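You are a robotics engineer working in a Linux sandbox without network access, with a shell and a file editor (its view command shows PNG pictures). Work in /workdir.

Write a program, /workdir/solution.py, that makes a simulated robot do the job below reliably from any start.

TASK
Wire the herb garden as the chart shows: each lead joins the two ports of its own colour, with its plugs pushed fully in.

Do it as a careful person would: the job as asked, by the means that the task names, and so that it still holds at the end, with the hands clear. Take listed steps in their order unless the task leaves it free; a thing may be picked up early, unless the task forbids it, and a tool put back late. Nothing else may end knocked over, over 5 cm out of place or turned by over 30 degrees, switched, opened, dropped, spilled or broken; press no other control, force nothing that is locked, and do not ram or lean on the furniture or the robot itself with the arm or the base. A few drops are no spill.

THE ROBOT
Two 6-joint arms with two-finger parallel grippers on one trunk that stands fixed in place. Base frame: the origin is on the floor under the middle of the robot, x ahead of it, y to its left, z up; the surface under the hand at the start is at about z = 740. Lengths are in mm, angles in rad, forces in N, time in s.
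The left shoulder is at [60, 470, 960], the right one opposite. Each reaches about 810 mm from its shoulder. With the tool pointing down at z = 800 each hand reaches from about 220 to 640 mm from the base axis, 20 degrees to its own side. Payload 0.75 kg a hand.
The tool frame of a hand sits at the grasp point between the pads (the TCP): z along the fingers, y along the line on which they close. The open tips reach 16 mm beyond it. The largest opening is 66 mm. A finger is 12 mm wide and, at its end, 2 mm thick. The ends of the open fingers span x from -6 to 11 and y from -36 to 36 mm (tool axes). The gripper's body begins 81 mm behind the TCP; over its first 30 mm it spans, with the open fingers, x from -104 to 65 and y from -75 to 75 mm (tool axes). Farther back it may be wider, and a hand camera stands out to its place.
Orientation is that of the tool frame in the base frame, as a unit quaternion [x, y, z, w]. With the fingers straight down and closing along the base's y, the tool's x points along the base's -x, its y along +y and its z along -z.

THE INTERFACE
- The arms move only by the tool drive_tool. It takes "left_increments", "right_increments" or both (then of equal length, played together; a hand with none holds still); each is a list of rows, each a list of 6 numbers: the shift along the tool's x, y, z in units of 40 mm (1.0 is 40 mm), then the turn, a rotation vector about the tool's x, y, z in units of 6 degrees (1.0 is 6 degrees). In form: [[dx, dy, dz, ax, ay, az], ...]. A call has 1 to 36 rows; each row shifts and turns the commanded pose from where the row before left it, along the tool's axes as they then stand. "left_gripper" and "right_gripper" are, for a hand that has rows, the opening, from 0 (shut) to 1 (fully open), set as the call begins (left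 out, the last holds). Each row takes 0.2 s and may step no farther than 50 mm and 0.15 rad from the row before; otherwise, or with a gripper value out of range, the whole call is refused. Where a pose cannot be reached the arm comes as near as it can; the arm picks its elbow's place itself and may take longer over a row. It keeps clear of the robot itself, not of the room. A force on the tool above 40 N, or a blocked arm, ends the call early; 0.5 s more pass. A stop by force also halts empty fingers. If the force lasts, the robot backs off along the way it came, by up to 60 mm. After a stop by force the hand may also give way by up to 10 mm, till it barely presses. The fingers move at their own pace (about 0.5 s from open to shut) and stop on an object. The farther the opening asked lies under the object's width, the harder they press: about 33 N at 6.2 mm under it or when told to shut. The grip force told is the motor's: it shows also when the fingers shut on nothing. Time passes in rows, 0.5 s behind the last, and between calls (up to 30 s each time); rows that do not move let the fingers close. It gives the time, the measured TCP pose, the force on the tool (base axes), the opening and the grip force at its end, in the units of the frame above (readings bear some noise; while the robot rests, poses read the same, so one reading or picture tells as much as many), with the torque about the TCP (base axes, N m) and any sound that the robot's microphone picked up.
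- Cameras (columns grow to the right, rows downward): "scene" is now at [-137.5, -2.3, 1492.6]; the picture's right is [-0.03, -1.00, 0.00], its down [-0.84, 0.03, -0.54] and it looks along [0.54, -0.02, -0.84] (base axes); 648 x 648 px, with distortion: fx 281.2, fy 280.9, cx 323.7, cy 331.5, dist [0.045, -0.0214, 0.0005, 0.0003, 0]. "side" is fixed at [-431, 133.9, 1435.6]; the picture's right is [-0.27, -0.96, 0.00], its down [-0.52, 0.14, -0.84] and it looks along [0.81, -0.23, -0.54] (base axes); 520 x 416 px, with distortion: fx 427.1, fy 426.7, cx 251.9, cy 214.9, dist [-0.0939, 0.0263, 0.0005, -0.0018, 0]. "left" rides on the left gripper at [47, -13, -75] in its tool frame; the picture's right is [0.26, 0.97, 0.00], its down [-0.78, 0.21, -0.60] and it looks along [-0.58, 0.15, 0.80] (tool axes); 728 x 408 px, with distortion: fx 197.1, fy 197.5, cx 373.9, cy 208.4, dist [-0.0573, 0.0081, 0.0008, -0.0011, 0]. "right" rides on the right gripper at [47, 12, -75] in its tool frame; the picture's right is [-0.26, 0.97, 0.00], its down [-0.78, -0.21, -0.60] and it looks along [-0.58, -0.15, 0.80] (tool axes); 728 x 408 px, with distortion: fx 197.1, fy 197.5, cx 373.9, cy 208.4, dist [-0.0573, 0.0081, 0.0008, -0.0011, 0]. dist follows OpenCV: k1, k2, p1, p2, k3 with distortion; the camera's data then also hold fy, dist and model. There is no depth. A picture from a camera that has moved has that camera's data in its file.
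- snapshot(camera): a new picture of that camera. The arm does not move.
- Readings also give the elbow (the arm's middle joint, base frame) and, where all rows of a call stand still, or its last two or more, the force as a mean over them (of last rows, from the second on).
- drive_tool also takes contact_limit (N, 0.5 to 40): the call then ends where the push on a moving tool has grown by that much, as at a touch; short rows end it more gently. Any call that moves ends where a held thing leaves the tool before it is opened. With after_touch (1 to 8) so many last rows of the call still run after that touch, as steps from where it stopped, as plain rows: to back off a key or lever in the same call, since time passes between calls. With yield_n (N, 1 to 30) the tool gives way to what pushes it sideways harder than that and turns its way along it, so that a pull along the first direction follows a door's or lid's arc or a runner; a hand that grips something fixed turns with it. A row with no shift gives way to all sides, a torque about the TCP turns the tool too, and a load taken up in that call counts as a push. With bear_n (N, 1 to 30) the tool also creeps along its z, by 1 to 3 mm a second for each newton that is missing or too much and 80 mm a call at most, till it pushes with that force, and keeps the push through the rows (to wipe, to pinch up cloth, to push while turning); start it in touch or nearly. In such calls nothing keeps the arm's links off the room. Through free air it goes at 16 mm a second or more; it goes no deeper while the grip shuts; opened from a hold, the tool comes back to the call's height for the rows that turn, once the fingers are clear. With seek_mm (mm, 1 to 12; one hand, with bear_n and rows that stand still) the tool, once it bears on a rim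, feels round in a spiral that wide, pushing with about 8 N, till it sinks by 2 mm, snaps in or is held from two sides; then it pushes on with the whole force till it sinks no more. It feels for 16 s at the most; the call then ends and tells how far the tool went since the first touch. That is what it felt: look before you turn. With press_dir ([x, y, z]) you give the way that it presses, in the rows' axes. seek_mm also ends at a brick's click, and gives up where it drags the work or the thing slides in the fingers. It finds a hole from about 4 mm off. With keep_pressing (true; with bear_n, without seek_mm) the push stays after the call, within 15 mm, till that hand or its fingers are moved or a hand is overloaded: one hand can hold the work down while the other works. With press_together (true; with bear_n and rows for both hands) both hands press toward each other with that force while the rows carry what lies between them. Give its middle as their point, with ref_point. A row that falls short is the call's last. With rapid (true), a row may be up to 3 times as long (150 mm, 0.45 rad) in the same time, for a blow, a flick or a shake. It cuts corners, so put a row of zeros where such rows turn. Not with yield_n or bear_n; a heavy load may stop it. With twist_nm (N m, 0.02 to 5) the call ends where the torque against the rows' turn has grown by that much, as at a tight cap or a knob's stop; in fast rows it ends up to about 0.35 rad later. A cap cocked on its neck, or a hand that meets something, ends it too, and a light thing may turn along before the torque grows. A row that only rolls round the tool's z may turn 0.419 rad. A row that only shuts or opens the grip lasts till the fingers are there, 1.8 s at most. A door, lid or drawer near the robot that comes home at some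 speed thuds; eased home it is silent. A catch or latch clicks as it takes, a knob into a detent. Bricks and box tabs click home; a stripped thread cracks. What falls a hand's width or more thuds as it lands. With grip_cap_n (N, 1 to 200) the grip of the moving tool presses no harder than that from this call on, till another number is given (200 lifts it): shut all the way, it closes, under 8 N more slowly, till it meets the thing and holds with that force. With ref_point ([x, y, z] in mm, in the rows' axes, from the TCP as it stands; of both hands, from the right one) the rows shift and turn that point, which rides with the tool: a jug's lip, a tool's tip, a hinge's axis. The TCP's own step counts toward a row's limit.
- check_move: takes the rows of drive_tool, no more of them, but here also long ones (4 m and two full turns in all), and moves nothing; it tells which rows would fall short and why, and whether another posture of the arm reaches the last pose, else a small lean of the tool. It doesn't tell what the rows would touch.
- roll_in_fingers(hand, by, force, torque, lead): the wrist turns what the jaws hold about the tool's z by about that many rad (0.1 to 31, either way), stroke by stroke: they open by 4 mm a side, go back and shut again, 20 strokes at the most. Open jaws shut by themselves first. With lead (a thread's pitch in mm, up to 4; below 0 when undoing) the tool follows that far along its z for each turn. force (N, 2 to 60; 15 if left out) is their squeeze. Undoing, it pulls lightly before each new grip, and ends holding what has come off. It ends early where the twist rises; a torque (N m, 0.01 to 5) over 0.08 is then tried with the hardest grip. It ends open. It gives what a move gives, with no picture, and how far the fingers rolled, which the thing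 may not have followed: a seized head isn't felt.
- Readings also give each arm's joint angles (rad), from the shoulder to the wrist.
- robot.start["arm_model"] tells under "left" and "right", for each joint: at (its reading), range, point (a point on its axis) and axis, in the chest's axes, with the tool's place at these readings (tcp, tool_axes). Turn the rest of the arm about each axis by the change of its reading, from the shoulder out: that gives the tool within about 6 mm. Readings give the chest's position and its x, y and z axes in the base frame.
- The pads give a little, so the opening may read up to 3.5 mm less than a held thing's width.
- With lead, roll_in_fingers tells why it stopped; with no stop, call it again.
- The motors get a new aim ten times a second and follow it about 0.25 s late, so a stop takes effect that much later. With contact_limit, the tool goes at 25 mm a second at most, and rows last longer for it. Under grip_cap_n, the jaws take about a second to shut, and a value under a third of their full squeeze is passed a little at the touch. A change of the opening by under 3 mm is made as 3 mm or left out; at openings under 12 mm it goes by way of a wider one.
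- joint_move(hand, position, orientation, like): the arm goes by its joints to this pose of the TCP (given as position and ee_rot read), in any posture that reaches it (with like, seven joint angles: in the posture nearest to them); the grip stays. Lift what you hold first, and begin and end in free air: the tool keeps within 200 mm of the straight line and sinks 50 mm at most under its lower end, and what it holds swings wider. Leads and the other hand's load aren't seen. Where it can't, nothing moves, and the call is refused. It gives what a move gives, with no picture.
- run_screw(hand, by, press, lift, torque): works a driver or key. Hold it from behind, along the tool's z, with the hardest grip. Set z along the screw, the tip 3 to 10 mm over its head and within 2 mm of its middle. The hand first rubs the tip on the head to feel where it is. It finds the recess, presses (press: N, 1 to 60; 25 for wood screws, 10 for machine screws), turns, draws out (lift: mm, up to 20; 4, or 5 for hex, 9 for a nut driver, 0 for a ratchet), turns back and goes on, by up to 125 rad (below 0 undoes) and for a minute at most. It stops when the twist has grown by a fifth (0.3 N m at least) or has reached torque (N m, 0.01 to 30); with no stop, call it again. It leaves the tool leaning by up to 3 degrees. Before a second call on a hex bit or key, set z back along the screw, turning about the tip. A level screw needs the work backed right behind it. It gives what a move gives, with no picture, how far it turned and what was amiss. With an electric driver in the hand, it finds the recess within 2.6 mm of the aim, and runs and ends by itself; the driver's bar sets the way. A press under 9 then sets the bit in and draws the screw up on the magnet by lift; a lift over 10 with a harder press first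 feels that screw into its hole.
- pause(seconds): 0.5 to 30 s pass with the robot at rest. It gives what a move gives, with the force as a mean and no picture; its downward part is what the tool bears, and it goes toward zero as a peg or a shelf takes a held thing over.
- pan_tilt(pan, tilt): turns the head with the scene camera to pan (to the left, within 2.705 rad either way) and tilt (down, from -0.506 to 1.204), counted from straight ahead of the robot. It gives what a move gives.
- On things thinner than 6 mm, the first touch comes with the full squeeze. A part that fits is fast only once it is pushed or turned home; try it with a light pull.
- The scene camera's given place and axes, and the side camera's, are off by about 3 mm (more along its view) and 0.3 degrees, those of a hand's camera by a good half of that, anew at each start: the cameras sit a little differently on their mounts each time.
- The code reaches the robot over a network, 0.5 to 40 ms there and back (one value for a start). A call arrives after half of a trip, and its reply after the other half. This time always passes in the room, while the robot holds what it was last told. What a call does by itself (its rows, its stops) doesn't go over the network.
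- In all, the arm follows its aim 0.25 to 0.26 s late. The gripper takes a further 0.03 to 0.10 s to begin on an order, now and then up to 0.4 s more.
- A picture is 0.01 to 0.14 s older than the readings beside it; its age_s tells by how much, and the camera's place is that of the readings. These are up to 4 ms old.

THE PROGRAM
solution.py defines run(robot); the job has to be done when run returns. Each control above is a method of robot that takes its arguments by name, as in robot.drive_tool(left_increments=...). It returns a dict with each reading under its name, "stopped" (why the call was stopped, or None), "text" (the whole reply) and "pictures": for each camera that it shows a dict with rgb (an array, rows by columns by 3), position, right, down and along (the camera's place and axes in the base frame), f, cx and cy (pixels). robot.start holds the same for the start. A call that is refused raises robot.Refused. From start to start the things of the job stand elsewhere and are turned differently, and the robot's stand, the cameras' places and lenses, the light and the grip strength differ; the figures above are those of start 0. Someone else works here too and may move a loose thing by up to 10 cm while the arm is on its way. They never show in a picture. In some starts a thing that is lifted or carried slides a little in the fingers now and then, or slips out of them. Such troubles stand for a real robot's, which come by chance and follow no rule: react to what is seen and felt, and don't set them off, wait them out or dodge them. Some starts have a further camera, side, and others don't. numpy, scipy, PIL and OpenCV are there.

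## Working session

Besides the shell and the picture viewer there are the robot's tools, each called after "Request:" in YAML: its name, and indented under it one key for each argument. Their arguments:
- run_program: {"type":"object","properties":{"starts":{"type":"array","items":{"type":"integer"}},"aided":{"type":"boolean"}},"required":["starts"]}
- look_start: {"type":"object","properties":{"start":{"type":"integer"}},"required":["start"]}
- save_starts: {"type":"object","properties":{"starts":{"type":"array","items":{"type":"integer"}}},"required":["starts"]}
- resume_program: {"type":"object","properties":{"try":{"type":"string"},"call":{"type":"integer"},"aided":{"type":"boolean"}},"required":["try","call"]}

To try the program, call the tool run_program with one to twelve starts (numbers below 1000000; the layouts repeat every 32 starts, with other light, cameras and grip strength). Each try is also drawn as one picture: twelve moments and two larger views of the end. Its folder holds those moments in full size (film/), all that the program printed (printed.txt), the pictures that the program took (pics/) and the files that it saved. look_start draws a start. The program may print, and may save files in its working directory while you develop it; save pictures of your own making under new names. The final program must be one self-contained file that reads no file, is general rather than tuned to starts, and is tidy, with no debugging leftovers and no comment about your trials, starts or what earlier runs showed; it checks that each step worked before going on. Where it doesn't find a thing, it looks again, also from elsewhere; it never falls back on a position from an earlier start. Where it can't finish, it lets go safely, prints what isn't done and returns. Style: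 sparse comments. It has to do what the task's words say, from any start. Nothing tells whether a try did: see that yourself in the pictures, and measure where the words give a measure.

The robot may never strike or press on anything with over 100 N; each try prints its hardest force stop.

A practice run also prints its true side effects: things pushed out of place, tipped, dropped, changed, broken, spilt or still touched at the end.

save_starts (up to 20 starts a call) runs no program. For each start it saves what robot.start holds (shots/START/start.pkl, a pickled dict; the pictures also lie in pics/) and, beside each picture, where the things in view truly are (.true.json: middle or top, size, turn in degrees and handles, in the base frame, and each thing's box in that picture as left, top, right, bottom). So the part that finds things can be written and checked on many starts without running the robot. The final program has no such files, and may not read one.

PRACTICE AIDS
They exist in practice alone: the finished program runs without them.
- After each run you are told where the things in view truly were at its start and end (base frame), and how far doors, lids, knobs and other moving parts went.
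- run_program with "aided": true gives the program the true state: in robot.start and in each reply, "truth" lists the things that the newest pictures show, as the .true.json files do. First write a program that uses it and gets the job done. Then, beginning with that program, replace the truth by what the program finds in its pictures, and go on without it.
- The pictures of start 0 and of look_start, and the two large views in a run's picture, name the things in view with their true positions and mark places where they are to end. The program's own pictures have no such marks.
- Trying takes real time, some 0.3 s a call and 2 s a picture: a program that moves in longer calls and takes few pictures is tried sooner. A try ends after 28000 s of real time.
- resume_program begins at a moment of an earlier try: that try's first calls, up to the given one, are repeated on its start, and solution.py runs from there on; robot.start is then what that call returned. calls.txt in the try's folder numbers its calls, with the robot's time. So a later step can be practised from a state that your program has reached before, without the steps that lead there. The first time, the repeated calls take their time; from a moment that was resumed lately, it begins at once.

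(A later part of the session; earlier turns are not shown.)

```bash
cd /workdir; cat src/vis.py
```

```text
# ---------------------------------------------------------------- pictures

# Hue and its spread in degrees, for the rings round the ports.
HUE = {'red': (0, 14), 'orange': (25, 11), 'yellow': (51, 13), 'green': (130, 40), 'blue': (220, 35)}
# Log colour ratios (red/green + i green/blue) of the leads, relative to the wooden top.
TINT = {'red': 0.85 - 0.16j, 'orange': 0.40 + 0.44j, 'yellow': 0.02 + 0.72j,
        'green': -0.66 + 0.25j, 'blue': -0.48 - 0.82j}
WOOD = 0.13 + 0.27j


def tint(rgb):
    logs = np.log(rgb + 10)
    return logs[..., 0] - logs[..., 1] + 1j * (logs[..., 1] - logs[..., 2])


def chroma(rgb):
    r, g, b = np.moveaxis(rgb, -1, 0)
    return r - (g + b) / 2 + 0.866j * (g - b)


def hue_error(c, colour):
    return np.degrees(np.angle(c * np.exp(-1j * np.radians(HUE[colour][0])))) / HUE[colour][1]


def hue_score(rgb, colour):
    c = chroma(rgb) / (rgb.mean(-1) + 40)
    return (abs(c) * np.exp(-0.5 * hue_error(c, colour) ** 2)).astype(np.float32)


class View:
    """A picture with its camera."""

    def __init__(self, picture, wood=WOOD):
        self.rgb = np.asarray(picture['rgb'], np.float32)
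        self.f = np.array([picture['f'], picture.get('fy', picture['f'])], float)
        self.centre = np.array([picture['cx'], picture['cy']], float)
        self.dist = np.array(picture.get('dist', np.zeros(5)), float)
        self.p = np.array(picture['position'], float)
        axes = np.array([picture[k] for k in ('right', 'down', 'along')], float)
        self.R = Rotation.from_matrix(axes.T).as_matrix()
        self.wood, self.masks = wood, {}

    def in_frame(self, p, R):
        other = copy.copy(self)
        other.p, other.R = R.T @ (self.p - p), R.T @ self.R
        return other

    def turned(self, rotation, about):
        other = copy.copy(self)
        other.p, other.R = about + rotation @ (self.p - about), rotation @ self.R
        return other

    def project(self, points):
        P = (points - self.p) @ self.R
        depth = np.maximum(P[..., 2], 1e-3)
        x, y = P[..., 0] / depth, P[..., 1] / depth
        k1, k2, p1, p2, k3 = self.dist
        r2 = x * x + y * y
        gain = 1 + r2 * (k1 + r2 * (k2 + r2 * k3))
        uv = np.stack([x * gain + 2 * p1 * x * y + p2 * (r2 + 2 * x * x),
                       y * gain + p1 * (r2 + 2 * y * y) + 2 * p2 * x * y], -1) * self.f + self.centre
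        uv[r2 > 7] = -1e4
        return uv

    def rays(self, uv):
        K = np.array([[self.f[0], 0, self.centre[0]], [0, self.f[1], self.centre[1]], [0, 0, 1]])
        flat = cv2.undistortPointsIter(uv.reshape(-1, 1, 2), K, self.dist, None, None, (3, 40, 1e-7))
        return np.c_[flat.reshape(-1, 2), np.ones(len(uv))] @ self.R.T

    def sample(self, uv, image=None):
        image = self.rgb if image is None else image
        flat = uv.reshape(-1, 2).astype(np.float32)
        sheet = np.resize(flat, (len(flat) // 1024 + 1, 1024, 2))
        out = cv2.remap(image, sheet, None, cv2.INTER_LINEAR).reshape((-1,) + image.shape[2:])
        return out[:len(flat)].reshape(uv.shape[:-1] + image.shape[2:])

    def at(self, points, image=None):
        return self.sample(self.project(points), image)

    def balance(self, face):
        """Measures this camera's colour cast on the table in front of the devices."""
        rgb = self.at(grid(np.linspace(face - 230, face - 20, 40)[:, None],
                           np.linspace(-600, 500, 220), TABLE_Z))
        z = tint(rgb)
        z = z[(rgb.mean(-1) > 70) & (abs(z - WOOD) < 0.25)]
        if len(z) > 100:
            self.wood, self.masks = np.median(z.real) + 1j * np.median(z.imag), {}
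        return self.wood

    def mask(self, colour, strict=True):
        """How much each pixel looks like the lead of this colour, from 0 to 1."""
        low = 0.3 if colour != 'blue' else 0.5 if strict else 0.35
        if (colour, low) not in self.masks:
            u = (tint(self.rgb) - self.wood) / TINT[colour]
            spread = 0.33 if colour in ('orange', 'yellow') else 0.5
            self.masks[colour, low] = np.float32(np.clip((u.real - low) / (0.8 - low), 0, 1)
                                                 * np.clip(1.8 - 1.3 * abs(np.angle(u)) / spread, 0, 1))
        return self.masks[colour, low]

    def foreign(self, colour):
        """Where leads of other colours are, without the thin fringes that colours have at their edges."""
        others = np.max([self.mask(c) for c in TINT if c != colour], 0)
        return cv2.morphologyEx(np.maximum(others - self.mask(colour), 0), cv2.MORPH_OPEN, np.ones((3, 3)))


def find_skew(view):
    """The small turn of the camera that lines up the straight edges in its picture with the base's axes."""
    found = cv2.createLineSegmentDetector().detect(np.uint8(255 * (view.rgb.mean(-1) / 255) ** 0.7))[0]
    ends = np.reshape([] if found is None else found, (-1, 2, 2)).astype(float)
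    leads = cv2.dilate(np.max([view.mask(c) for c in TINT], 0), np.ones((9, 9)))
    ends = ends[(norm(ends[:, 0] - ends[:, 1], axis=1) > 14) & (view.sample(ends.mean(1), leads) < 0.4)]
    if len(ends) < 20:
        return np.eye(3)
    length = norm(ends[:, 0] - ends[:, 1], axis=1)
    normals, best = unit(np.cross(view.rays(ends[:, 0]), view.rays(ends[:, 1]))), np.zeros(3)
    for span in (0.14, 0.02):
        g = np.linspace(-span, span, 21)
        turns = best + grid(g[:, None, None], g[:, None], g).reshape(-1, 3)
        misfit = abs(normals + np.cross(turns[:, None], normals)).min(-1) / np.maximum(0.004 + 0.25 / length, span / 15)
        best = turns[(np.exp(-misfit ** 2 / 2) @ np.sqrt(length) - turns ** 2 @ [800, 3000, 800]).argmax()]
    note('      skew', np.degrees(best))  #D
    return turn(best)


def find_ports(view, names, xs, not_at=()):
    """A row of rings of these colours in a picture from above, as how sure and a list of (colour, place)."""
    ys, dz = np.arange(-760, 620, 2.0), np.arange(-20, 20.1, 2)
    offset = dz + 1j * dz[:, None]
    ring, outside = abs(abs(offset) - RING_R + 1) < 3, abs(abs(offset) - 18) < 2
    kernels = []
    for direction in 1j ** np.arange(4):
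        sector = abs(np.angle(offset / direction)) <= np.pi / 4
        kernels.append(ring * sector / (ring * sector).sum() - outside * sector / (outside * sector).sum())
    table = np.median(view.at(grid(xs[:, None] - 100, ys[100:-100], TABLE_Z)))
    colours, strength = [], []
    for x in xs:
        strip = view.at(grid(x, ys, PORT_Z + dz[:, None]))
        sides = np.array([chroma(cv2.filter2D(strip, -1, k)[len(dz) // 2]) for k in kernels])
        mean = sides.mean(0)
        ground = cv2.filter2D(strip, -1, outside / outside.sum())[len(dz) // 2]
        white = np.exp(-(abs(tint(ground) - view.wood + WOOD) / 0.24) ** 4)
        black = np.exp(-(ground.mean(-1) / table / 0.6) ** 8)
        colours.append(mean)
        strength.append(np.maximum(white, black) * np.maximum((sides * np.exp(-1j * np.angle(mean))).real.min(0), 0))
    colours, strength, best = np.array(colours), np.array(strength), (0, 0, [])
    for y in not_at:
        strength[:, abs(ys - y) < 32] = 0
    for i in range(2, len(xs) - 2):
        band = strength[i - 2:i + 3] * np.array([0.9, 0.97, 1, 0.97, 0.9])[:, None]
        row, peaks = band.max(0), []
        for _ in range(len(names) + 3):
            j = row.argmax()
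            peaks.append((i - 2 + band[:, j].argmax(), j))
            row[abs(ys - ys[j]) < 32] = 0
        I, J = np.array(peaks).T
        fits = np.array([np.sqrt(strength[I, J]) * np.exp(-hue_error(colours[I, J], n) ** 2 / 8) for n in names])
        chosen = linear_sum_assignment(-fits)
        if fits[chosen].sum() > best[0]:
            face = np.median(xs[I[chosen[1]]])
            best = (fits[chosen].sum(), fits[chosen].min(),
                    [(n, np.array([face, y, PORT_Z])) for n, y in zip(names, ys[J[chosen[1]]])])
    note('ports', best[0], best[1])  #D
    return best[1:]


def fullness(view, mask, place):
    """How much it looks from afar as if a plug stood in this port, from 0 to 1."""
    points = place + grid(np.arange(-28, -13, 2.0)[:, None], np.arange(-10.5, 10.6, 1.5), 0)
    return np.convolve(view.at(points, mask).mean(0), np.ones(7) / 7, 'valid').max()


def search_ring(view, guess, colour, reach):
    """Rough place of a ring of this colour near the guess, or None."""
    step = 0.75
    g, k = np.arange(-reach - 20, reach + 20.1, step), np.arange(-18, 18.1, step)
    points = guess + grid(0, g, g[:, None])
    score = np.minimum(hue_score(view.at(points), colour), 0.25)
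    radius, best = np.hypot(k, k[:, None]), (0.05, None)
    for scale in (0.8, 0.87, 0.93, 1, 1.07, 1.15, 1.24):
        ring = abs(radius - RING_R * scale) < 1.4 * scale
        rest = (abs(radius - 15 * scale) < 1.5) | (radius < 7 * scale)
        match = cv2.filter2D(score, -1, ring / ring.sum() - rest / rest.sum())
        match[np.hypot(g, g[:, None]) > reach] = 0
        i = np.unravel_index(match.argmax(), match.shape)
        if match[i] > best[0]:
            best = match[i], view.p + (points[i] - view.p) / scale
    return best[1]


def fit_ring(view, centre, colour, depth=None):
    """Exact middle of a ring that may be partly hidden, or None."""
    angle = np.linspace(0, 2 * np.pi, 72, endpoint=False)
    spokes, r = grid(0, np.cos(angle), np.sin(angle)), np.arange(5.6, 15.3, 0.2)
    for _ in range(3):
        rgb = view.at(centre + spokes[:, None] * r[:, None])
        ground = (rgb[:, :4].mean(1) + rgb[:, -4:].mean(1)) / 2
        paint = rgb[:, abs(r - RING_R) < 0.9].mean(1)
        u = (paint - ground)[:, None]
        share = ((rgb - ground[:, None]) * u).sum(-1) / ((u * u).sum(-1) + 1e-6)
        good = (hue_score(paint, colour) > 0.08) & (abs(np.c_[share[:, :4], share[:, -4:]]).max(1) < 0.3)
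        share = np.clip(share - 0.25, 0, 0.5)
        width = share.sum(1) * 0.4
        good &= (width > 2.2) & (width < 5)
        if good.sum() < (36 if depth is None else 20):
            return None
        middle = (share * r).sum(1)[good] / share.sum(1)[good]
        rays = view.rays(view.project(centre + spokes[good] * middle[:, None]))

        def misfit(c):
            on_face = view.p + rays * (c[0] - view.p[0]) / rays[:, :1]
            return np.r_[norm(on_face - c, axis=1) - RING_R, 0 if depth is None else (c[0] - depth) / 8]

        centre = least_squares(misfit, centre, loss='soft_l1', f_scale=0.15).x
    note('      ring', centre, good.sum())  #D
    return centre


def plug_score(view, mask, centres, axes):
    """How well plugs with these body centres and pin directions explain the mask."""
    c, a = centres[..., None, None, :], axes[..., None, None, :]
    across = unit(np.cross(a, view.p - c))

    def seen(along, side):
        return view.at(c + a * np.reshape(along, (-1, 1, 1)) + across * np.reshape(side, (-1, 1)), mask)

    body, both = [-11, -4, 4, 11], (-1, -2)
    return (seen(body, [-4.5, 0, 4.5]).mean(both) - 0.7 * seen(body, [-10.5, 10.5]).mean(both)
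            + 0.3 * seen([-20, -26, -34], [0]).mean(both) - 0.4 * seen([-28, -36], [-7, 7]).mean(both)
            - 0.5 * seen([21, 27, 34], [-8, -4, 0, 4, 8]).max(-1).mean(-1))


def apart(found):
    """The best of each group of finds that lie close together, best first."""
    kept = []
    for find in sorted(found, key=lambda f: -f[0]):
        if all(norm(find[1] - other[1]) > 25 for other in kept):
            kept.append(find)
    return kept


def find_lying(view, mask, xs, ys, z, expected=0.0, trust=0.0):
    """Plugs that lie in this area, as (score, body centre, yaw), best first."""
    def best(c, span, yaws):
        g = np.linspace(-span, span, 7)
        centres = c + grid(g[:, None], g, 0).reshape(-1, 1, 3)
        score = plug_score(view, mask, centres, heading(yaws)) + trust * (np.cos(yaws - expected) - 1)
        i, j = np.unravel_index(score.argmax(), score.shape)
        return score[i, j], centres[i, 0], yaws[j]

    places = grid(xs[:, None], ys, z)
    blobs = ndimage.gaussian_filter(view.at(places, mask), 5 / (xs[1] - xs[0]))
    found = []
    while len(found) < 14 and blobs.max() > 0.15:
        c = places[np.unravel_index(blobs.argmax(), blobs.shape)]
        blobs[norm(places - c, axis=-1) < 18] = 0
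        _, c, yaw = best(c, 9, np.arange(24) * np.pi / 12)
        found += [best(c, 4.5, yaw + flip + np.linspace(-0.24, 0.24, 7)) for flip in (0, np.pi)]
    return apart(found)


def outline(eye, c, a, n=16):
    """The silhouette of a plug's body seen from eye, as four runs of points."""
    t = (eye - c) @ a
    out = eye - c - t * a
    e = unit(out)
    f = np.cross(a, e)
    graze = np.arccos(min(BODY_R / norm(out), 0.999))
    u = (np.arange(n) + 0.5) / n
    near, far = graze * (2 * u - 1), -graze - u * (2 * np.pi - 2 * graze)
    runs = [(-graze + 0 * u, 2 * u - 1), (far if t > BODY_HALF else near, 1 + 0 * u),
            (graze + 0 * u, 1 - 2 * u), ((far if t < -BODY_HALF else near)[::-1], -1 + 0 * u)]
    return np.array([c + np.outer(along, a) * BODY_HALF
                     + BODY_R * (np.outer(np.cos(angle), e) + np.outer(np.sin(angle), f))
                     for angle, along in runs])


def contour(view, c, a):
    """The silhouette's points, their pixels and the outward normals there."""
    points = outline(view.p, c, a)
    uv = view.project(points)
    normals = unit(np.gradient(uv, axis=1)[..., ::-1] * [1, -1]).reshape(-1, 2)
    uv = uv.reshape(-1, 2)
    return points.reshape(-1, 3), uv, normals * np.sign(((uv - uv.mean(0)) * normals).sum(1))[:, None]


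def find_edges(view, mask, uv, normals, reach):
    """Where the mask ends along each normal, and how sharply."""
    t = np.arange(-reach - 3, reach + 3.01, 0.25)
    lines = uv[:, None] + normals[:, None] * t[:, None]
    total = np.cumsum(view.sample(lines, mask), 1)
    drop = (2 * total[:, 12:-12] - total[:, :-24] - total[:, 24:]) / 12
    rows, j = np.arange(len(uv)), (drop - 0.02 * abs(t[12:-12])).argmax(1)
    rgb = view.sample(lines)[rows[:, None], j[:, None] + 12 + np.arange(-10, 11)]
    rgb = rgb - rgb[:, -1:]
    share = np.clip((rgb * rgb[:, :1]).sum(-1) / ((rgb[:, :1] ** 2).sum(-1) + 1e-6), 0, 1)
    return uv + normals * (t[j + 12] + (share.sum(1) - 10.5) * 0.25)[:, None], drop[rows, j]


def fit_body(view, colour, shape, spread, visible=None, reaches=(6, 4, 2, 2)):
    """Fits shape(x) -> (centre, axis) to the body's edges; gives these and the share that fits."""
    x, mask = np.zeros(len(spread)), view.mask(colour)
    hidden = cv2.dilate(view.foreign(colour), np.ones((5, 5)))
    for reach in reaches:
        c, a = shape(x)
        points, uv, normals = contour(view, c, a)
        edges, sharp = find_edges(view, mask, uv, normals, reach)
        good = (sharp > 0.4) & (view.sample(edges, hidden) < 0.6)
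        if visible:
            good &= visible(points - c, a)
        if good.sum() < 14:
            return None

        def misfit(v):
            model = view.project(outline(view.p, *shape(v))).reshape(-1, 2)
            off = ((model - edges) * normals).sum(1)[good]
            return np.r_[off / (1 + (off / 0.6) ** 2) ** 0.25, v / spread]

        fit = least_squares(misfit, x)
        x = fit.x
    return *shape(x), (abs(fit.fun[:good.sum()]) < 0.57).sum() / len(good)


def fit_lying(view, colour, centre, yaw):
    def shape(x):
        return centre + x[:3], unit(heading(yaw + x[3] / 30) + Z * x[4] / 30)

    return fit_body(view, colour, shape, np.array([99, 99, 4, 99, 6]))


def held_axis(pitch):
    return np.stack([-np.cos(pitch), 0 * pitch, np.sin(pitch)], -1)


def find_pitch(view, rear, expected):
    """Turns a held plug round its rear end till its front rim, and then its pin's end, lie on edges."""
    logs = np.log(cv2.GaussianBlur(view.rgb, (0, 0), 0.6) + 10)
    features = 3 * logs - 2 * logs.mean(-1, keepdims=True)
    angle = np.linspace(-1.2, 1.2, 11)[:, None]

    def edge(uv):
        normals = 1.25 * unit(np.gradient(uv, axis=0)[:, ::-1] * [1, -1])
        step = view.sample(uv + normals, features) - view.sample(uv - normals, features)
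        return np.tanh(2 * norm(step, axis=-1)).mean()

    def scores(pitch):
        a = held_axis(pitch)
        c = rear + BODY_HALF * a
        up = unit(np.cross(a, np.cross(view.p - c, a)))
        arc = np.cos(angle) * up + np.sin(angle) * np.cross(a, up)
        rim, end, inner = (view.project(c + along * a + r * arc) for along, r in
                           ((BODY_HALF, BODY_R), (TIP, 2.2), (TIP, 1.3)))
        way = unit(view.project(c[None] + TIP * a)[0] - view.project(c[None])[0])
        showing = np.clip(((end[5] - rim[5]) @ way - 1) / 3, 0, 1)
        return edge(rim), showing * (edge(end) - 0.3 * edge(inner + 3 * way) - 0.3)

    pitches = expected + np.radians(np.arange(-24, 24.1, 0.5))
    rim, pin = np.array([scores(pitch) for pitch in pitches]).T
    off = np.degrees(pitches - expected)
    off -= off[(rim - 0.1 * np.log1p((off / 5) ** 2)).argmax()]
    return pitches[(rim + pin - 0.15 * np.log1p((off / 2) ** 2) - 9 * (abs(off) > 4.1)).argmax()]


def fit_held(view, colour, centre, pitch):
    """The plug between the fingers, in tool axes: body centre and pitch; or None."""
    g = np.arange(-12, 12.1, 1.5)
    centres = centre + grid(g[:, None, None], np.arange(-2, 2.1, 1)[:, None], g).reshape(-1, 1, 3)
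    pitches = pitch + np.radians(np.arange(-24, 25, 6))
    score = plug_score(view, view.mask(colour) + view.foreign(colour) / 2, centres, held_axis(pitches))
    score -= 0.012 * norm(centres - centre, axis=-1) + 0.6 * abs(pitches - pitch)
    i, j = np.unravel_index(score.argmax(), score.shape)

    def shape(x):
        return centres[i, 0] + x[:3], held_axis(pitches[j] + x[3] / 30)

    def visible(points, a):
        along, side = points @ a, points[:, 1] * np.sign(view.p[1])
        return ~((side > 2) & (along > -11)) & ~((along < -13) & (abs(side) < 4.5))

    fit = fit_body(view, colour, shape, np.array([8, 2, 4, 2]), visible)
    note('      held fit', score.max(), fit)  #D
    if fit is None or fit[2] < 0.22 or (abs(fit[0] - [2, 0, 14]) > [19, 6, 15]).any():
        return None
    rear = fit[0] - BODY_HALF * fit[1]
    pitch = find_pitch(view, rear, pitch)
    return rear + BODY_HALF * held_axis(pitch), pitch


def find_arch(view, colour, mouth):
    """The middle of a ring of which only the upper half shows, or None."""
    angle, score = np.linspace(-0.2, np.pi + 0.2, 30), hue_score(view.rgb, colour)
    arch, upward = grid(0, np.cos(angle), np.sin(angle)), unit(np.cross(mouth - view.p, Y))
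    for span in (12, 1.2):
        g = np.linspace(-span, span, 25)[:, None]
        mouths = (mouth + g * Y + g[:, None] * upward).reshape(-1, 1, 3)
        match = sum(weight * view.at(mouths + arch * (RING_R + r), score).mean(1)
                    for r, weight in ((-2.5, -0.5), (-0.9, 0.5), (0.9, 0.5), (2.5, -0.5)))
        mouth = mouths[match.argmax(), 0]
    note('      arch', match.max(), mouth)  #D
    return mouth if match.max() > 0.06 else None


def fit_seated(view, colour, mouth):
    """The gap between the face and the body of a plug in this port, or None if there is none."""
    mask, ray = view.mask(colour) + view.foreign(colour) / 2, unit(mouth - view.p)

    def placed(gap, yaw, pitch, farther=0.0, y=0.0):
        a = unit(np.array([1, yaw / 30, pitch / 30]))
        return mouth + farther * ray + y * Y - (BODY_HALF + gap) * a, a

    def contrast(guess):
        _, uv, normals = contour(view, *placed(*guess))
        return (view.sample(uv - 1.5 * normals, mask) - view.sample(uv + 1.5 * normals, mask)).mean()

    guess = max(itertools.product(np.arange(0, 27, 1.5), (0, -2, 2, -4, 4), (0, -2, 2)), key=contrast)
    fit = fit_body(view, colour, lambda x: placed(*(np.r_[guess, 0, 0] + x)), np.array([10, 5, 1.5, 3, 0.7]),
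                   reaches=(2, 1.5, 1.5))
    note('      seated', guess, contrast(guess), fit)  #D
    if contrast(guess) < 0.3 or fit is None or fit[2] < 0.3:
        return None
    across = np.cross(ray, Y)
    return (mouth - fit[0]) @ across / (fit[1] @ across) - BODY_HALF
```

```bash
cd /workdir; cat src/arm.py src/plan.py
```

```text
# ---------------------------------------------------------------- arms

JOINT_LOW = np.array([-2.9, -1.7, 0.45, -2.9, 0.05, -2.9])
JOINT_HIGH = np.array([2.9, 1.19, 3.0, 2.9, 2.1, 2.9])
COMPLIANCE = np.array([5.2, 3.6, 3.0, 10, 5, 10]) * 1e-6  # rad per N mm
FULL_OPENING = 66.0


class Arm:
    """One arm, with its kinematics and the pose that it was last told.

    skew turns the hand's axes as they are read into the true ones.
    """

    def __init__(self, robot, name):
        self.robot, self.name = robot, name
        model = robot.start['arm_model'][name]
        points = np.array(model['point'])
        upper, fore, hand = points[3] - points[1], points[5] - points[3], model['tcp'] - points[5]
        self.shoulder = robot.start['chest position'] + points[1]
        self.links = norm(upper), norm(fore), norm(hand)
        self.crank = model['at'][3] - np.arccos(unit(upper) @ unit(fore))
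        self.sense, self.learnt = np.zeros(6), np.zeros((2, 6))
        self.skew, self.snapped = np.eye(3), False
        self.read(robot.start)
        self.aim = self.p, self.R

    def fk(self, q):
        waist = turn(Z * q[0])
        fore = waist @ turn(Y * (q[1] + q[2]))
        R = fore @ turn(Z * q[3]) @ turn(Y * q[4]) @ turn(Z * q[5])
        upper = waist @ turn(Y * (q[1] + self.crank))
        return self.shoulder + np.c_[upper[:, 2], fore[:, 2], R[:, 2]] @ self.links, self.skew @ R

    def ik(self, p, R):
        (upper, fore, hand), R = self.links, self.skew.T @ R
        w = p - hand * R[:, 2] - self.shoulder
        bend = np.arccos(np.clip((w @ w - upper ** 2 - fore ** 2) / (2 * upper * fore), -1, 1))
        lean = (np.arctan2(np.hypot(w[0], w[1]), w[2])
                - np.arctan2(fore * np.sin(bend), upper + fore * np.cos(bend)))
        waist = np.arctan2(w[1], w[0])
        M = (turn(Z * waist) @ turn(Y * (lean + bend))).T @ R
        return np.array([waist, lean - self.crank, bend + self.crank, np.arctan2(M[1, 2], M[0, 2]),
                         np.arccos(np.clip(M[2, 2], -1, 1)), np.arctan2(M[2, 1], -M[2, 0])])

    def read(self, reply):
        self.p = np.array(reply[self.name + '_position'], float)
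        self.R = self.skew @ Rotation.from_quat(reply[self.name + '_ee_rot']).as_matrix()
        self.q = self.ik(self.p, self.R)
        self.joints = list(reply[self.name + '_joint angles'])
        self.force = np.array(reply[self.name + '_force'], float)
        self.opening = reply[self.name + '_opening']
        self.snapped |= 'snap' in str(reply.get('heard'))
        self.reply = reply  #D

    def correct(self, rotation):
        self.skew, self.R = rotation @ self.skew, rotation @ self.R

    def jacobian(self, q, point):
        """How a point, given in tool axes, moves with each joint."""
        places = [p + R @ point for p, R in map(self.fk, q + 1e-4 * np.eye(7, 6))]
        return (np.array(places[:6]) - places[6]).T / 1e-4

    def lead(self, q):
        """How far each joint's aim must lie from q to make up for its sag and friction."""
        fore = np.sin(q[1] + q[2])
        hand = self.fk(q)[1][:, 2] @ heading(q[0])
        weight = 0.6 * np.sin(q[1] + self.crank) + 0.4 * fore + 0.15 * hand
        sag = np.array([0, -3 - 29.5 * weight, -0.5 - 6.3 * fore, 0, 1 - 4 * hand, 0])
        friction = np.array([3.5, 12 + 11.5 * weight, 7.5, 4, 4.5, 3])
        back, forth = self.learnt
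        return (sag + self.sense * friction) / 1e3 + (forth + back + self.sense * (forth - back)) / 2

    def send(self, poses, still=0, opening=None):
        """Commands these poses in turn. False if the move was cut short."""
        rows = []
        for p, R in poses:
            (p0, R0), R = self.aim, self.skew.T @ R
            spin = turn_vector(R0.T @ R)
            n = int(max(norm(p - p0) / 48, norm(spin) / 0.145)) + 1
            for k in range(n):
                shift = (R0 @ turn(spin * k / n)).T @ (p - p0) / n
                rows.append([*(shift / 40), *(np.degrees(spin / n) / 6)])
            self.aim = p, R
        rows += [[0.0] * 6] * still
        options = {} if opening is None else {self.name + '_gripper': opening / FULL_OPENING}
        for i in range(0, len(rows), 36):
            reply = self.robot.drive_tool(**{self.name + '_increments': rows[i:i + 36]}, **options)
            self.read(reply)
            if reply['stopped'] or 'out of reach' in reply['text']:
                note('   CUT', self.name, reply['stopped'], [l for l in reply['text'].split('\n') if 'reach' in l])  #D
                self.resync()
                return False
        return True

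    def follow(self, path, loads=0.0, learn=False, **options):
        """Follows joint positions. With learn, what the big joints fall short by corrects later leads."""
        before, run, poses = self.q, np.zeros(6), []
        for q, load in zip(path, np.broadcast_to(loads, (len(path), 6))):
            sense = np.where(abs(q - before) > 3e-4, np.sign(q - before), self.sense)
            run = run * (sense == self.sense) + abs(q - before)
            before, self.sense = q, sense
            poses.append(self.fk(q + self.lead(q) + load))
        if not self.send(poses, **options):
            return False
        if learn:
            for joint in np.flatnonzero(run[:3] > 0.012):
                short = np.clip(path[-1][joint] - self.q[joint], -0.012, 0.012)
                self.learnt[int(self.sense[joint] > 0), joint] += 0.3 * short
            note('        track', self.p - self.fk(path[-1])[0], self.learnt[:, :3].ravel() * 1e3, self.force)  #D
        return True

    def line(self, p, R, step=20.0, learn=True, **options):
        spin = turn_vector(R @ self.R.T)
        n = int(max(norm(p - self.p) / step, norm(spin) / 0.1)) + 1
        return self.follow([self.ik(self.p + t * (p - self.p), turn(spin * t) @ self.R)
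                            for t in np.arange(1, n + 1) / n], learn=learn, **options)

    def travel(self, p, R, **options):
        """A long move: the wrist joints turn evenly while the hand keeps to the straight line."""
        goal = self.ik(p, R)
        n = int(max(norm(p - self.p) / 38, abs(goal - self.q).max() / 0.09)) + 1
        path = []
        for t in np.arange(1, n + 1) / n:
            q, place = self.q + t * (goal - self.q), self.p + t * (p - self.p)
            for _ in range(4):
                J = self.jacobian(q, np.zeros(3))[:, :3]
                q[:3] += np.linalg.solve(J.T @ J + 900 * np.eye(3), J.T @ (place - self.fk(q)[0]))
                q[:3] = np.clip(q[:3], np.minimum(JOINT_LOW, goal)[:3], np.maximum(JOINT_HIGH, goal)[:3])
            path.append(q)
        return self.follow(path, **options)

    def strain(self, p, R):
        """Zero for an easy posture, more near the limits, infinite out of reach."""
        q = self.ik(p, R)
        wrist = p - self.links[2] * R[:, 2] - self.shoulder
        if (q < JOINT_LOW).any() or (q > JOINT_HIGH).any() or np.hypot(*wrist[:2]) < 100:
            return np.inf
        return 30 * max(q[1] - 1.05, 0) + 40 * max(0.35 - q[4], 0)

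    def extension(self, p, R):
        return norm(p - self.links[2] * R[:, 2] - self.shoulder)

    def reaches(self, p, R):
        p0, R0 = self.aim
        row = [*(R0.T @ (p - p0) / 40), *(np.degrees(turn_vector(R0.T @ self.skew.T @ R)) / 6)]
        return 'short' not in self.robot.check_move(**{self.name + '_increments': [row]})['text']

    def at_ease(self, lift=0.0):
        self.sense = np.array([0, -lift, 0, 0, 0, 0])
        return self.fk(self.q + self.lead(self.q))

    def relax(self, lift=0.0):
        """Takes the load off whatever the hand presses on; lift takes the shoulder's friction off it too."""
        self.send([self.at_ease(lift)])

    def resync(self):
        """Gives the arm a known aim again, where it stands."""
        p, R = self.at_ease()
        p, R = self.aim = p, self.skew.T @ R
        try:
            self.read(self.robot.joint_move(hand=self.name, position=p.tolist(), like=self.joints,
                                            orientation=Rotation.from_matrix(R).as_quat().tolist()))
        except self.robot.Refused as refusal:
            note('   REFUSED', refusal)  #D
            self.aim = self.p, self.skew.T @ self.R

    def grip(self, opening):
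        self.send([], still=2, opening=opening)

    def touch_down(self, p, R, up, depth):
        """Goes to p and on against up, till the hand rests on something."""
        lag = None
        for drop in np.arange(0, depth + 1, 3.0):
            if not self.line(p - up * drop, R, 3, learn=False):
                break
            short = (self.p - p) @ up + drop
            note('        down', drop, short, self.force)  #D
            lag = np.clip(short, -1, 1) if lag is None else lag
            if short - lag > 2.8 or self.force @ up > 15:
                break
        self.relax(0.5)

    def push(self, pivot, R, advance, force, gentle, leans):
        """Goes on along x from where the hand is, bearing force on the pivot and leaning round it.

        While the arm stretches, its friction adds to the force that is read, so it bears no more than gentle then.
        """
        point = self.R.T @ (pivot - self.p)
        path = []
        for k, lean in enumerate(leans, 1):
            axes = turn(lean) @ R
            path.append(self.ik(pivot + X * advance * k / len(leans) - axes @ point, axes))
        drawing_in = np.diff([q[2] for q in [self.q] + path]) > 0.004
        forces = np.where(drawing_in, force, min(force, gentle))
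        return self.follow(path, np.outer(forces, COMPLIANCE * self.jacobian(self.q, point)[0]))

# ---------------------------------------------------------------- planning

TRAVEL_Z = TABLE_Z + 88
CLEAR_OF_FACE = 125.0
PLATFORM_X, PLATFORM_Z = 170.0, 845.0
MARGIN = 5.0
PAD_X, FINGER_END = 5.0, 20.0
GRIP_AT = -6.0  # along the plug from its body's middle, so that the fingertips keep off the face
NEAR_FACE = 95.0
TILTS = np.radians([30, 25, 37])


@dataclass(eq=False)
class Port:
    colour: str
    place: np.ndarray
    filled: bool = False
    home: bool = False
    snapped: bool = False
    entry: 'Entry' = None
    visits: int = 0


@dataclass(eq=False)
class Plug:
    colour: str
    centre: np.ndarray
    yaw: float
    dip: float = 0.0


@dataclass
class Held:
    """A plug between the fingers, in tool axes."""
    centre: np.ndarray
    pitch: float

    @property
    def tip(self):
        return self.centre + TIP * held_axis(self.pitch)

    def pose(self, mouth, roll):
        """The hand's pose that puts the tip at the mouth, pointing along x."""
        R = orient(0, self.pitch, roll)
        return mouth - R @ self.tip, R


def usual_hold(tilt, along=GRIP_AT):
    return Held([PAD_X, 0, FINGER_END - 4.5] - along * held_axis(tilt), tilt)


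@dataclass
class Grasp:
    """With a flip of half a turn the pin points back toward the wrist."""
    arm: Arm
    tilt: float
    roll: float
    along: float = GRIP_AT
    side: float = 0.0
    opening: float = 25.0
    flip: float = 0.0

    def pose(self, centre, yaw):
        """The hand round a lying plug, with a fingertip on the table."""
        R = orient(yaw + self.flip, self.tilt, self.roll)
        tips = grid(np.array([[-4], [11]]), np.array([-1, 1]) * (self.opening / 2 + 1), FINGER_END)
        depth = ((tips @ R[2]).min() + BODY_R - PAD_X * R[2, 0]) / R[2, 2]
        return centre + self.along * heading(yaw) - R @ [PAD_X, self.side * np.cos(self.flip), depth], R

    def up(self, yaw):
        return turn(Z * (yaw + self.flip)) @ turn(X * self.roll) @ Z


@dataclass
class Entry:
    """A hand and its posture for pushing a plug into a port."""
    cost: float
    arm: Arm
    tilt: float
    roll: float


def slack(plug, place, partner):
    """How much nearer to its lead's other end a plug comes when it is taken to this place."""
    return np.maximum(norm(plug.centre - partner.centre) - norm(place - partner.centre, axis=-1), 0)


def hand_hull(opening):
    """Points on the outside of the fingers, the gripper's body, its cameras and the wrist."""
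    points = [(x, side * (opening / 2 + 2 + 33 * min(k, 1)), FINGER_END - 55 * k)
              for k in np.arange(0, 1.6, 0.125) for side in (-1, 1) for x in (-5 - 5 * k, 11 + 4 * k)]
    for box in (((-20, 20), (-75, 75), (-81, -111)), ((30, 65), (-30, 30), (-62, -100)),
                ((-104,), (-25, 25), (-88, -140)), ((-45, 45), (-45, 45), (-220,))):
        points += itertools.product(*box)
    return np.array(points)


class Planner:
    """Chooses hands and postures, with places as the scene camera sees them."""

    def __init__(self, arms, ports):
        self.arms, self.ports = arms, ports
        self.face = ports[0].place[0]
        self.entries = {}

    def room(self, P, ports):
        """How far these points keep from plugs in those ports."""
        offsets = [P - port.place for port in ports]
        return min((norm(d - np.clip(d[:, :1], -40, 0) * X, axis=1).min() - BODY_R for d in offsets), default=99)

    def clearance(self, p, R, opening):
        P = p + hand_hull(opening) @ R.T
        ahead, height = self.face - P[:, 0], P[:, 2] - TABLE_Z
        gaps = [np.maximum(ahead, height - 65), np.maximum(ahead + 8, height - 165), ahead + 25,
                np.maximum(P[:, 0] - PLATFORM_X, P[:, 2] - PLATFORM_Z)]
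        return min(np.min(gaps), self.room(P, [port for port in self.ports if port.filled]))

    def entry(self, arm, port, tilt):
        neighbours = [p for p in self.ports if p.filled and 0 < norm(p.place - port.place) < 70]
        key = arm, port, round(tilt, 3), *neighbours
        if key not in self.entries:
            best = Entry(np.inf, arm, tilt, 0.0)
            for roll in np.radians([0, 6, -6, 12, -12, 18, -18, 24, -24, 30, -30]):
                p, R = usual_hold(tilt).pose(port.place, roll)
                home = p + X * PIN_LENGTH
                cost = (max(arm.strain(q, R) for q in (p - X * 30, home + X * 12, self.gate(p, R)[0]))
                        + 12 * abs(roll) + 40 * max(abs(roll) - 0.33, 0) + 20 * abs(tilt - TILTS[0])
                        + max(arm.extension(home, R) - 470, 0) ** 2 / 300
                        + 3 * max(4 - self.room(home + hand_hull(20) @ R.T, neighbours), 0))
                if cost < best.cost:
                    best = Entry(cost, arm, tilt, roll)
            self.entries[key] = best
        return self.entries[key]

    def ways_in(self, port):
        """The entries to a port that are nearly as good as the best, best first."""
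        ways = sorted((self.entry(arm, port, tilt) for arm in self.arms for tilt in TILTS), key=lambda e: e.cost)
        return [way for way in ways if way.cost < ways[0].cost + 16]

    def gate(self, p, R):
        """A pose from which p is reached in a straight line, and in which the hand may swing freely."""
        return np.array([min(p[0], self.face - CLEAR_OF_FACE), p[1], max(p[2], TRAVEL_Z)]), R

    def grasp_cost(self, grasp, centre, yaw):
        p, R = grasp.pose(centre, yaw)
        strain = grasp.arm.strain(p, R)
        if not np.isfinite(strain):
            return np.inf
        for q in (p + Y * 10 + X * 6, p - Y * 10 + X * 6, self.gate(p + 60 * grasp.up(yaw), R)[0]):
            if not np.isfinite(grasp.arm.strain(q, R)):
                return np.inf
        gap = self.clearance(p, R, grasp.opening)
        return (0.5 * strain + 22 * abs(grasp.roll) + 0.25 * max(MARGIN + 8 - gap, 0)
                + 100 * max(MARGIN - gap, 0))

    def direct(self, plug, port):
        """The cheapest way from the table straight into the port, as cost, grasp and entry; or None."""
        best, ways = (45, None, None), self.ways_in(port)
        for entry in ways:
            cost = entry.cost - ways[0].cost
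            for roll in np.radians([0, 8, -8, 15, -15]) if cost < best[0] else []:
                grasp = Grasp(entry.arm, entry.tilt, roll)
                total = cost + self.grasp_cost(grasp, plug.centre, plug.yaw)
                if total < best[0]:
                    best = total, grasp, entry
        return best if best[1] else None

    def any_grasp(self, plug):
        """The best grasp that will do for moving a plug on the table."""
        best = 2000, None
        for arm, flip, tilt, roll in itertools.product(self.arms, (0, np.pi), np.radians([15, 0, 30, -15]),
                                                       np.radians([0, 10, -10, 18, -18, 26, -26, 34, -34])):
            grasp = Grasp(arm, tilt, roll, 0.0, opening=25.0 if abs(roll) < 0.4 else 22.0, flip=flip)
            cost = 25 * abs(tilt * roll) + 3 * abs(tilt - 0.3) + 3 * flip
            if cost < best[0]:
                cost += self.grasp_cost(grasp, plug.centre, plug.yaw)
            if cost < best[0]:
                best = cost, grasp
        return best[1]

    def free_spot(self, view, plug, grasp, port, partner, avoid):
        """Where to lay a held plug so that it can be taken well for this port: a Plug, or None.

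        A stiff lead that is pushed back toward its loose other end buckles and swings that end about.
        """
        xs = np.arange(max(self.face - 190, PLATFORM_X + 90), self.face - 99, 8.0)
        ys = np.arange(-620, 480, 10.0)
        centres = grid(xs[:, None], ys, TABLE_Z + BODY_R).reshape(-1, 1, 3)
        yaws = np.radians(np.arange(-112.5, 113, 22.5))
        a = heading(yaws)
        busy = np.minimum(3 * np.max([view.mask(c, False) * (0.3 if c == plug.colour else 1) for c in TINT], 0), 1)
        cost = 0.0
        for along, side in itertools.product(range(-24, 49, 6), range(-24, 25, 6)):
            weight = 1.0 if abs(along) < 19 and abs(side) < 19 else 0.3 if abs(side) < 13 else 0.05
            cost = cost + weight * view.at(centres + along * a + side * np.cross(Z, a) - 3 * Z, busy)
        cost = 4 * cost + norm(centres - plug.centre, axis=-1) / 60 + 1.5 * (1 - a @ heading(plug.yaw))
        cost += np.maximum(centres[..., 0] - self.face + 140, 0) / 12 + norm(centres - port.place, axis=-1) / 100
        for place in avoid:
            cost[norm(centres[:, 0] - place, axis=-1) < 35] += 20
        for end in (p for p in self.ports if p.colour == plug.colour and p.filled):
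            length = max(norm(plug.centre - end.place), norm(port.place - end.place) + 170)
            cost[norm(centres[:, 0] - end.place, axis=-1) > length] = np.inf
        if partner:
            cost += slack(plug, centres, partner) / 25
        stranded = 6 if partner and plug.centre[0] > self.face - NEAR_FACE else 45

        def within(arm, tilt, reach):
            wrist = centres - a * 210 * np.sin(tilt) + Z * 210 * np.cos(tilt)
            return norm(wrist - arm.shoulder, axis=-1) < reach

        cost[~within(grasp.arm, grasp.tilt * np.cos(grasp.flip), 590)] = np.inf
        beyond = ~np.any([within(way.arm, way.tilt, 575) for way in self.ways_in(port)], 0)
        cost += stranded * beyond
        level = replace(grasp, roll=0.0)
        best = np.inf, None
        for k in np.argsort(cost, axis=None)[:600]:
            i, j = np.unravel_index(k, cost.shape)
            if cost[i, j] >= best[0]:
                break
            spot = Plug(plug.colour, centres[i, 0], yaws[j])
            total = cost[i, j] + 0.3 * self.grasp_cost(level, spot.centre, spot.yaw)
            if total < best[0] and not beyond[i, j]:
                onward = self.direct(spot, port)
                total += min(0.5 * onward[0], stranded) if onward else stranded
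            if total < best[0]:
                best = total, spot
        note('   spot', best)  #D
        return best[1]
```

```bash
cd /workdir; sed -n 1,290p src/job.py
```

```text
# ---------------------------------------------------------------- the job

MAX_ROUNDS = 45
HEAD_POSES = ((-0.05, 0.95), (0.1, 0.85), (-0.2, 1.05), (0.0, 0.75))
SWAY = np.radians([(3, 0, 1.5), (0, 1.5, 0), (-3, 0, -1.5), (0, -1.5, 0)] * 2 + [(0, 0, 0)])
MISSES = ((0, 0), (0, 0), (0, 2.5), (0, -2.5), (-2.5, 0), (2.5, 0))


def same(plug, other, within):
    return other is not None and other.colour == plug.colour and norm(other.centre - plug.centre) < within


def holding(arm):
    return 10 < arm.opening < 15


class Job:
    def __init__(self, robot):
        self.robot = robot
        self.arms = [Arm(robot, 'left'), Arm(robot, 'right')]
        self.wood, self.mouths = {}, {}
        self.grip_offset = {arm: np.zeros(3) for arm in self.arms}
        self.ports, self.planner, self.scene = [], None, None
        self.failures, self.searches = [], 0
        self.fresh = self.corrected = None
        self.drag = np.zeros(3)

    def failed_at(self, colour, place, *kinds):
        return sum(c == colour and norm(p - place) < 25 and (kind in kinds or not kinds)
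                   for c, p, kind in self.failures)

    def fail(self, plug, kind):
        note('   FAIL', plug.colour, kind)  #D
        self.failures.append((plug.colour, plug.centre, kind))

    # ---- looking from afar

    def look(self, camera):
        view = View(self.robot.snapshot(camera=camera)['pictures'][camera], self.wood.get(camera, WOOD))
        note('      pic', self.robot.n, camera)  #D
        if camera not in self.wood and self.planner:
            self.wood[camera] = view.balance(self.planner.face)
        return view

    def look_from(self, arm, level=False):
        """A picture of the hand's camera. With level, it also tells how the hand is truly turned."""
        view = self.look(arm.name).turned(arm.skew, arm.p)
        if level:
            rotation = find_skew(view)
            arm.correct(rotation)
            view = view.turned(rotation, arm.p)
        return view

    def survey_ports(self):
        best = 0, []
        for pan, tilt in HEAD_POSES:
            self.robot.pan_tilt(pan=pan, tilt=tilt)
            view = self.look('scene')
            view.balance(500)
            best = max(best, find_ports(view, 2 * list(HUE), np.arange(380, 680, 2.0)), key=lambda found: found[0])
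            if best[0] > 2.2:
                break
        if best[0] > 0.3:
            self.ports = [Port(*found) for found in best[1]]
            self.planner = Planner(self.arms, self.ports)
        note('ports', [(p.colour, p.place) for p in self.ports])  #D

    def find_again(self, port):
        """Looks anew for a port that the hand did not find where it was expected."""
        self.failures.append((port.colour, port.place, 'no port'))
        misses = [p for c, p, kind in self.failures if kind == 'no port' and c == port.colour]
        not_at = [p[1] for p in misses if self.failed_at(port.colour, p, 'no port') > 1]
        pan, tilt = HEAD_POSES[len(misses) % len(HEAD_POSES)]
        self.robot.pan_tilt(pan=pan, tilt=tilt)
        sure, found = find_ports(self.look('scene'), [port.colour], self.planner.face + np.arange(-10, 10.1, 2),
                                 not_at + [p.place[1] for p in self.ports if p is not port])
        if sure > 1:
            port.place = found[0][1]
            self.planner.entries.clear()

    def free_ports(self, colour):
        return [p for p in self.ports if p.colour == colour and not p.filled]

    def plugged_in(self, view, colour, centre):
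        """Whether what seems to lie at centre is a plug in a port."""
        raised = view.p + (centre - view.p) * (PORT_Z - view.p[2]) / (centre[2] - view.p[2])
        return any(p.filled and p.colour == colour and abs(raised[1] - p.place[1]) < 14
                   and raised[0] > p.place[0] - 50 for p in self.ports)

    def survey_plugs(self, views):
        """The loose plugs that these pictures show."""
        face, plugs = self.planner.face, []
        for colour in filter(self.free_ports, TINT):
            found = [(score - 0.15 * self.failed_at(colour, c, 'unseen'), c, yaw) for view in views
                     for score, c, yaw in find_lying(view, view.mask(colour), np.arange(face - 285, face - 7, 2.0),
                                                     np.arange(-740, 600, 2.0), TABLE_Z + BODY_R)
                     if not self.plugged_in(view, colour, c)]
            found = apart(found)[:len(self.free_ports(colour)) + 1]  #D
            note('  ', colour, [(round(float(s), 2), c[:2], round(np.degrees(y) % 360)) for s, c, y in found[:3]], self.robot.lying(colour))  #D
            plugs += [Plug(colour, c, yaw) for score, c, yaw in apart(found)[:len(self.free_ports(colour))]
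                      if score > 0.2]
        for plug in plugs:
            if same(plug, self.corrected, 20):
                plug.yaw = self.corrected.yaw
        return plugs

    def look_over_table(self):
        """Pictures of the whole table from the hands' cameras."""
        views = []
        for arm in self.arms:
            for y in (0.8 * arm.shoulder[1], 0.25 * arm.shoulder[1]):
                arm.travel(np.array([self.planner.face - 170, y, TABLE_Z + 170]), orient(0, -0.15),
                           opening=FULL_OPENING)
                views.append(self.look_from(arm, level=True))
            self.park(arm)
        return views

    def in_doubt(self, port):
        """Whether a port that was worked on needs another look from close by."""
        own = self.scene.mask(port.colour, False)
        if not port.filled:
            return fullness(self.scene, own, port.place) > 0.55
        if fullness(self.scene, np.max([self.scene.mask(c, False) for c in TINT], 0), port.place) < 0.3:
            port.snapped = port.home = False
        return not port.home

    # ---- looking from close by

    def sight_plug(self, arm, plug, reach, trust):
        """A lying plug as the hand's camera sees it, with the view; or None."""
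        view = self.look_from(arm)
        centre, g = plug.centre, np.arange(-reach, reach + 0.1, 1.5)
        found = find_lying(view, view.mask(plug.colour), centre[0] + g, centre[1] + g, centre[2], plug.yaw, trust)
        for score, c, yaw in sorted(found, key=lambda f: norm(f[1] - centre) / 150 - f[0])[:2]:
            fit = fit_lying(view, plug.colour, c, yaw) if score > 0.4 else None
            note('      lying', score, c, np.degrees(yaw), fit)  #D
            if fit and fit[2] > 0.33 and abs(fit[0][2] - centre[2]) < 25:
                c, a, _ = fit
                return Plug(plug.colour, c, np.arctan2(a[1], a[0]), (2 * (0.026 - a[2]) + plug.dip) / 3), view
        return None

    def sight_port(self, port, entry):
        """Looks at a port between the open fingers, in the posture that will plug it. False if it isn't there."""
        arm, mouth, hold = entry.arm, port.place, usual_hold(entry.tilt)
        if (arm, port) in self.mouths:
            return True
        self.approach(arm, *hold.pose(mouth + [-26, 0, 11], entry.roll), opening=54)
        for aside in (10, -10, 5, -5, 0):
            view, known = self.look_from(arm, level=True), (arm, port) in self.mouths
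            ring = search_ring(view, mouth, port.colour, 12 if known else 32)
            ring = None if ring is None else fit_ring(view, ring, port.colour)
            if ring is not None:
                shift, mouth, aside = norm(ring - mouth), ring, 0
                self.mouths[arm, port] = mouth
                if known and shift < 8:
                    break
            arm.line(*hold.pose(mouth + [-11 if (arm, port) in self.mouths else -26, aside, 11 + aside / 2],
                                entry.roll), 8)
        note('   mouth', mouth, mouth - port.place)  #D
        return (arm, port) in self.mouths

    def sight_held(self, arm, colour, held, weight):
        """Corrects how a plug is held by a picture; weight is what the picture counts for its place."""
        view = self.look_from(arm)
        fit = fit_held(view.in_frame(arm.p, arm.R), colour, held.centre, held.pitch)
        note('      held', fit and (fit[0], round(np.degrees(fit[1]), 1)), arm.opening, self.robot.near(colour, arm), held.centre, np.degrees(held.pitch))  #D
        if fit:
            shift, swing = fit[0] - held.centre, fit[1] - held.pitch
            held = Held(held.centre + shift * (weight if norm(shift) < 3 else 1),
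                        held.pitch + swing * (0.5 if abs(swing) < 0.07 else 0.9))
        return view, held

    def sight_mouth(self, view, port, mouth):
        """The port's middle once more, past the held plug."""
        ring = fit_ring(view, mouth, port.colour, mouth[0])
        if ring is None:
            ring = search_ring(view, mouth, port.colour, 7)
            ring = None if ring is None else fit_ring(view, ring, port.colour, mouth[0])
        if ring is None:
            ring = find_arch(view, port.colour, mouth)
        return ring if ring is not None and norm(ring - mouth) < 7 else mouth

    # ---- moving

    def withdraw(self, arm):
        p, R = self.planner.gate(arm.p, arm.R)
        if norm(p - arm.p) > 3:
            arm.line(p, R)

    def approach(self, arm, p, R, **options):
        self.withdraw(arm)
        arm.travel(*self.planner.gate(p, R), **options)
        arm.line(p, R, 15)

    def park(self, arm):
        if self.planner:
            self.withdraw(arm)
            arm.line(arm.p + Z * max(TRAVEL_Z + 40 - arm.p[2], 0), arm.R)
        arm.travel(np.array([290, arm.shoulder[1] * 1.03, TABLE_Z + 290]), orient(0, -0.2))
        arm.resync()

    # ---- picking and laying

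    def fit_fingers(self, view, plug, grasp):
        """Shifts and narrows the grasp so that the fingers come down beside the plug and on nothing else.

        Also tells whether another lead lies over the plug.
        """
        foreign = view.foreign(plug.colour)
        a, b = heading(plug.yaw), np.cross(Z, heading(plug.yaw))
        along, side = np.arange(-24, 46.0), np.arange(-26, 26.1, 0.5)
        points = plug.centre + along[:, None, None] * a + side[:, None] * b
        busy = np.maximum(view.at(points - 4 * Z, foreign),
                          view.at(points - 4 * Z, view.mask(plug.colour)) * (abs(side) > 13))
        busy[:, abs(side) < 7] = view.at(points + 5 * Z, foreign)[:, abs(side) < 7]
        options = []
        for at, left, right in itertools.product((0, -2, 3, 6, 10), (12.5, 11, 9.5), (12.5, 11, 9.5)):
            left, right = min(left, grasp.opening / 2), min(right, grasp.opening / 2)
            zone = busy[abs(along - grasp.along - at + 1) < 9][:, (side < left + 3.5) & (side > -right - 3.5)]
            options.append((zone.sum() / 2 + 1.5 * abs(at) + 2 * (25 - left - right), at, left, right))
        blocked, at, left, right = min(options)
        covered = busy[along > 0][:, abs(side) < 4].sum() / 2
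        note('      fingers blocked', blocked, 'at', at, left, right, 'covered', covered, 'dip', np.degrees(plug.dip))  #D
        return replace(grasp, along=grasp.along + at, side=(right - left) / 2, opening=left + right), covered > 8

    def home_in(self, plug, grasp):
        """Brings the open hand over a plug. Gives the plug as it is seen from there, with the view; or None."""
        arm, seen = grasp.arm, plug
        p, R = grasp.pose(plug.centre, plug.yaw)
        self.approach(arm, p + 70 * grasp.up(plug.yaw) - 20 * heading(plug.yaw + grasp.flip), R,
                      opening=grasp.opening + 4)
        for reach, trust, height in ((50, 0.05, 36), (25, 0.2, 16), (18, 0.3, None)):
            sight = self.sight_plug(arm, seen, reach, trust)
            if sight is None:
                return self.fail(plug, 'unseen')
            moved, seen = norm((sight[0].centre - seen.centre)[:2]), sight[0]
            if heading(seen.yaw) @ heading(plug.yaw) < 0.9:
                self.corrected = Plug(plug.colour, plug.centre, seen.yaw)
                return self.fail(plug, 'turned')
            if moved > reach - 10:
                return self.fail(plug, 'moved')
            p, R = grasp.pose(seen.centre, seen.yaw)
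            if height:
                arm.line(p + height * grasp.up(seen.yaw) - R @ self.grip_offset[arm], R, 10)
        self.corrected = None
        return sight

    def pick(self, plug, grasp):
        """Takes a plug off the table. Gives how it is held, or None."""
        arm, offset, sight = grasp.arm, self.grip_offset[grasp.arm], self.home_in(plug, grasp)
        if sight is None:
            return None
        seen, view = sight
        grasp, covered = self.fit_fingers(view, seen, grasp)
        dip = seen.dip * np.cos(grasp.flip) * (abs(seen.dip) > 0.09)
        leaning = replace(grasp, tilt=min(grasp.tilt - dip, 0.75))
        if dip and self.planner.grasp_cost(leaning, plug.centre, plug.yaw) < 45:
            grasp = leaning
        p, R = grasp.pose(seen.centre, seen.yaw)
        p, up = p - R @ offset, grasp.up(seen.yaw)
        if not arm.reaches(p, R):
            return self.fail(plug, 'cramped')
        arm.line(p + 10 * up, R, 3, opening=grasp.opening)
        arm.touch_down(p + 6 * up, R, up, 9 if seen.dip > 0.14 else 15)
        note('      touch', R.T @ (arm.p - p), arm.force)  #D
        if abs(grasp.roll) > 0.2:
            arm.grip(17)
            arm.touch_down(arm.p, R, Z, 6)
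            note('      touch', R.T @ (arm.p - p), arm.force)  #D
        held = Held(arm.R.T @ (seen.centre - arm.p) * [1, 0, 1] + offset, grasp.tilt + dip)
        arm.grip(0)
        note('      shut', arm.opening, held.centre)  #D
        if not holding(arm):
            arm.grip(grasp.opening)
            arm.line(arm.p + 40 * up, R, 10)
            return self.fail(plug, 'missed')
        if covered:
            arm.line(arm.p + 6 * up, R, 6)
            arm.line(arm.p - 45 * heading(seen.yaw) + 4 * up, R, 10)
        arm.line(arm.p + 40 * up, R, 10)
        self.withdraw(arm)
        return held if holding(arm) else self.fail(plug, 'slipped')

    def put_down(self, arm, p, R):
        self.approach(arm, p + Z * 26, R)
        arm.touch_down(p + Z * 12, R, Z, 30)
        note('      laid', arm.p - p, arm.opening)  #D
        arm.grip(22)
        arm.line(arm.p + Z * 40, R, 10)
```

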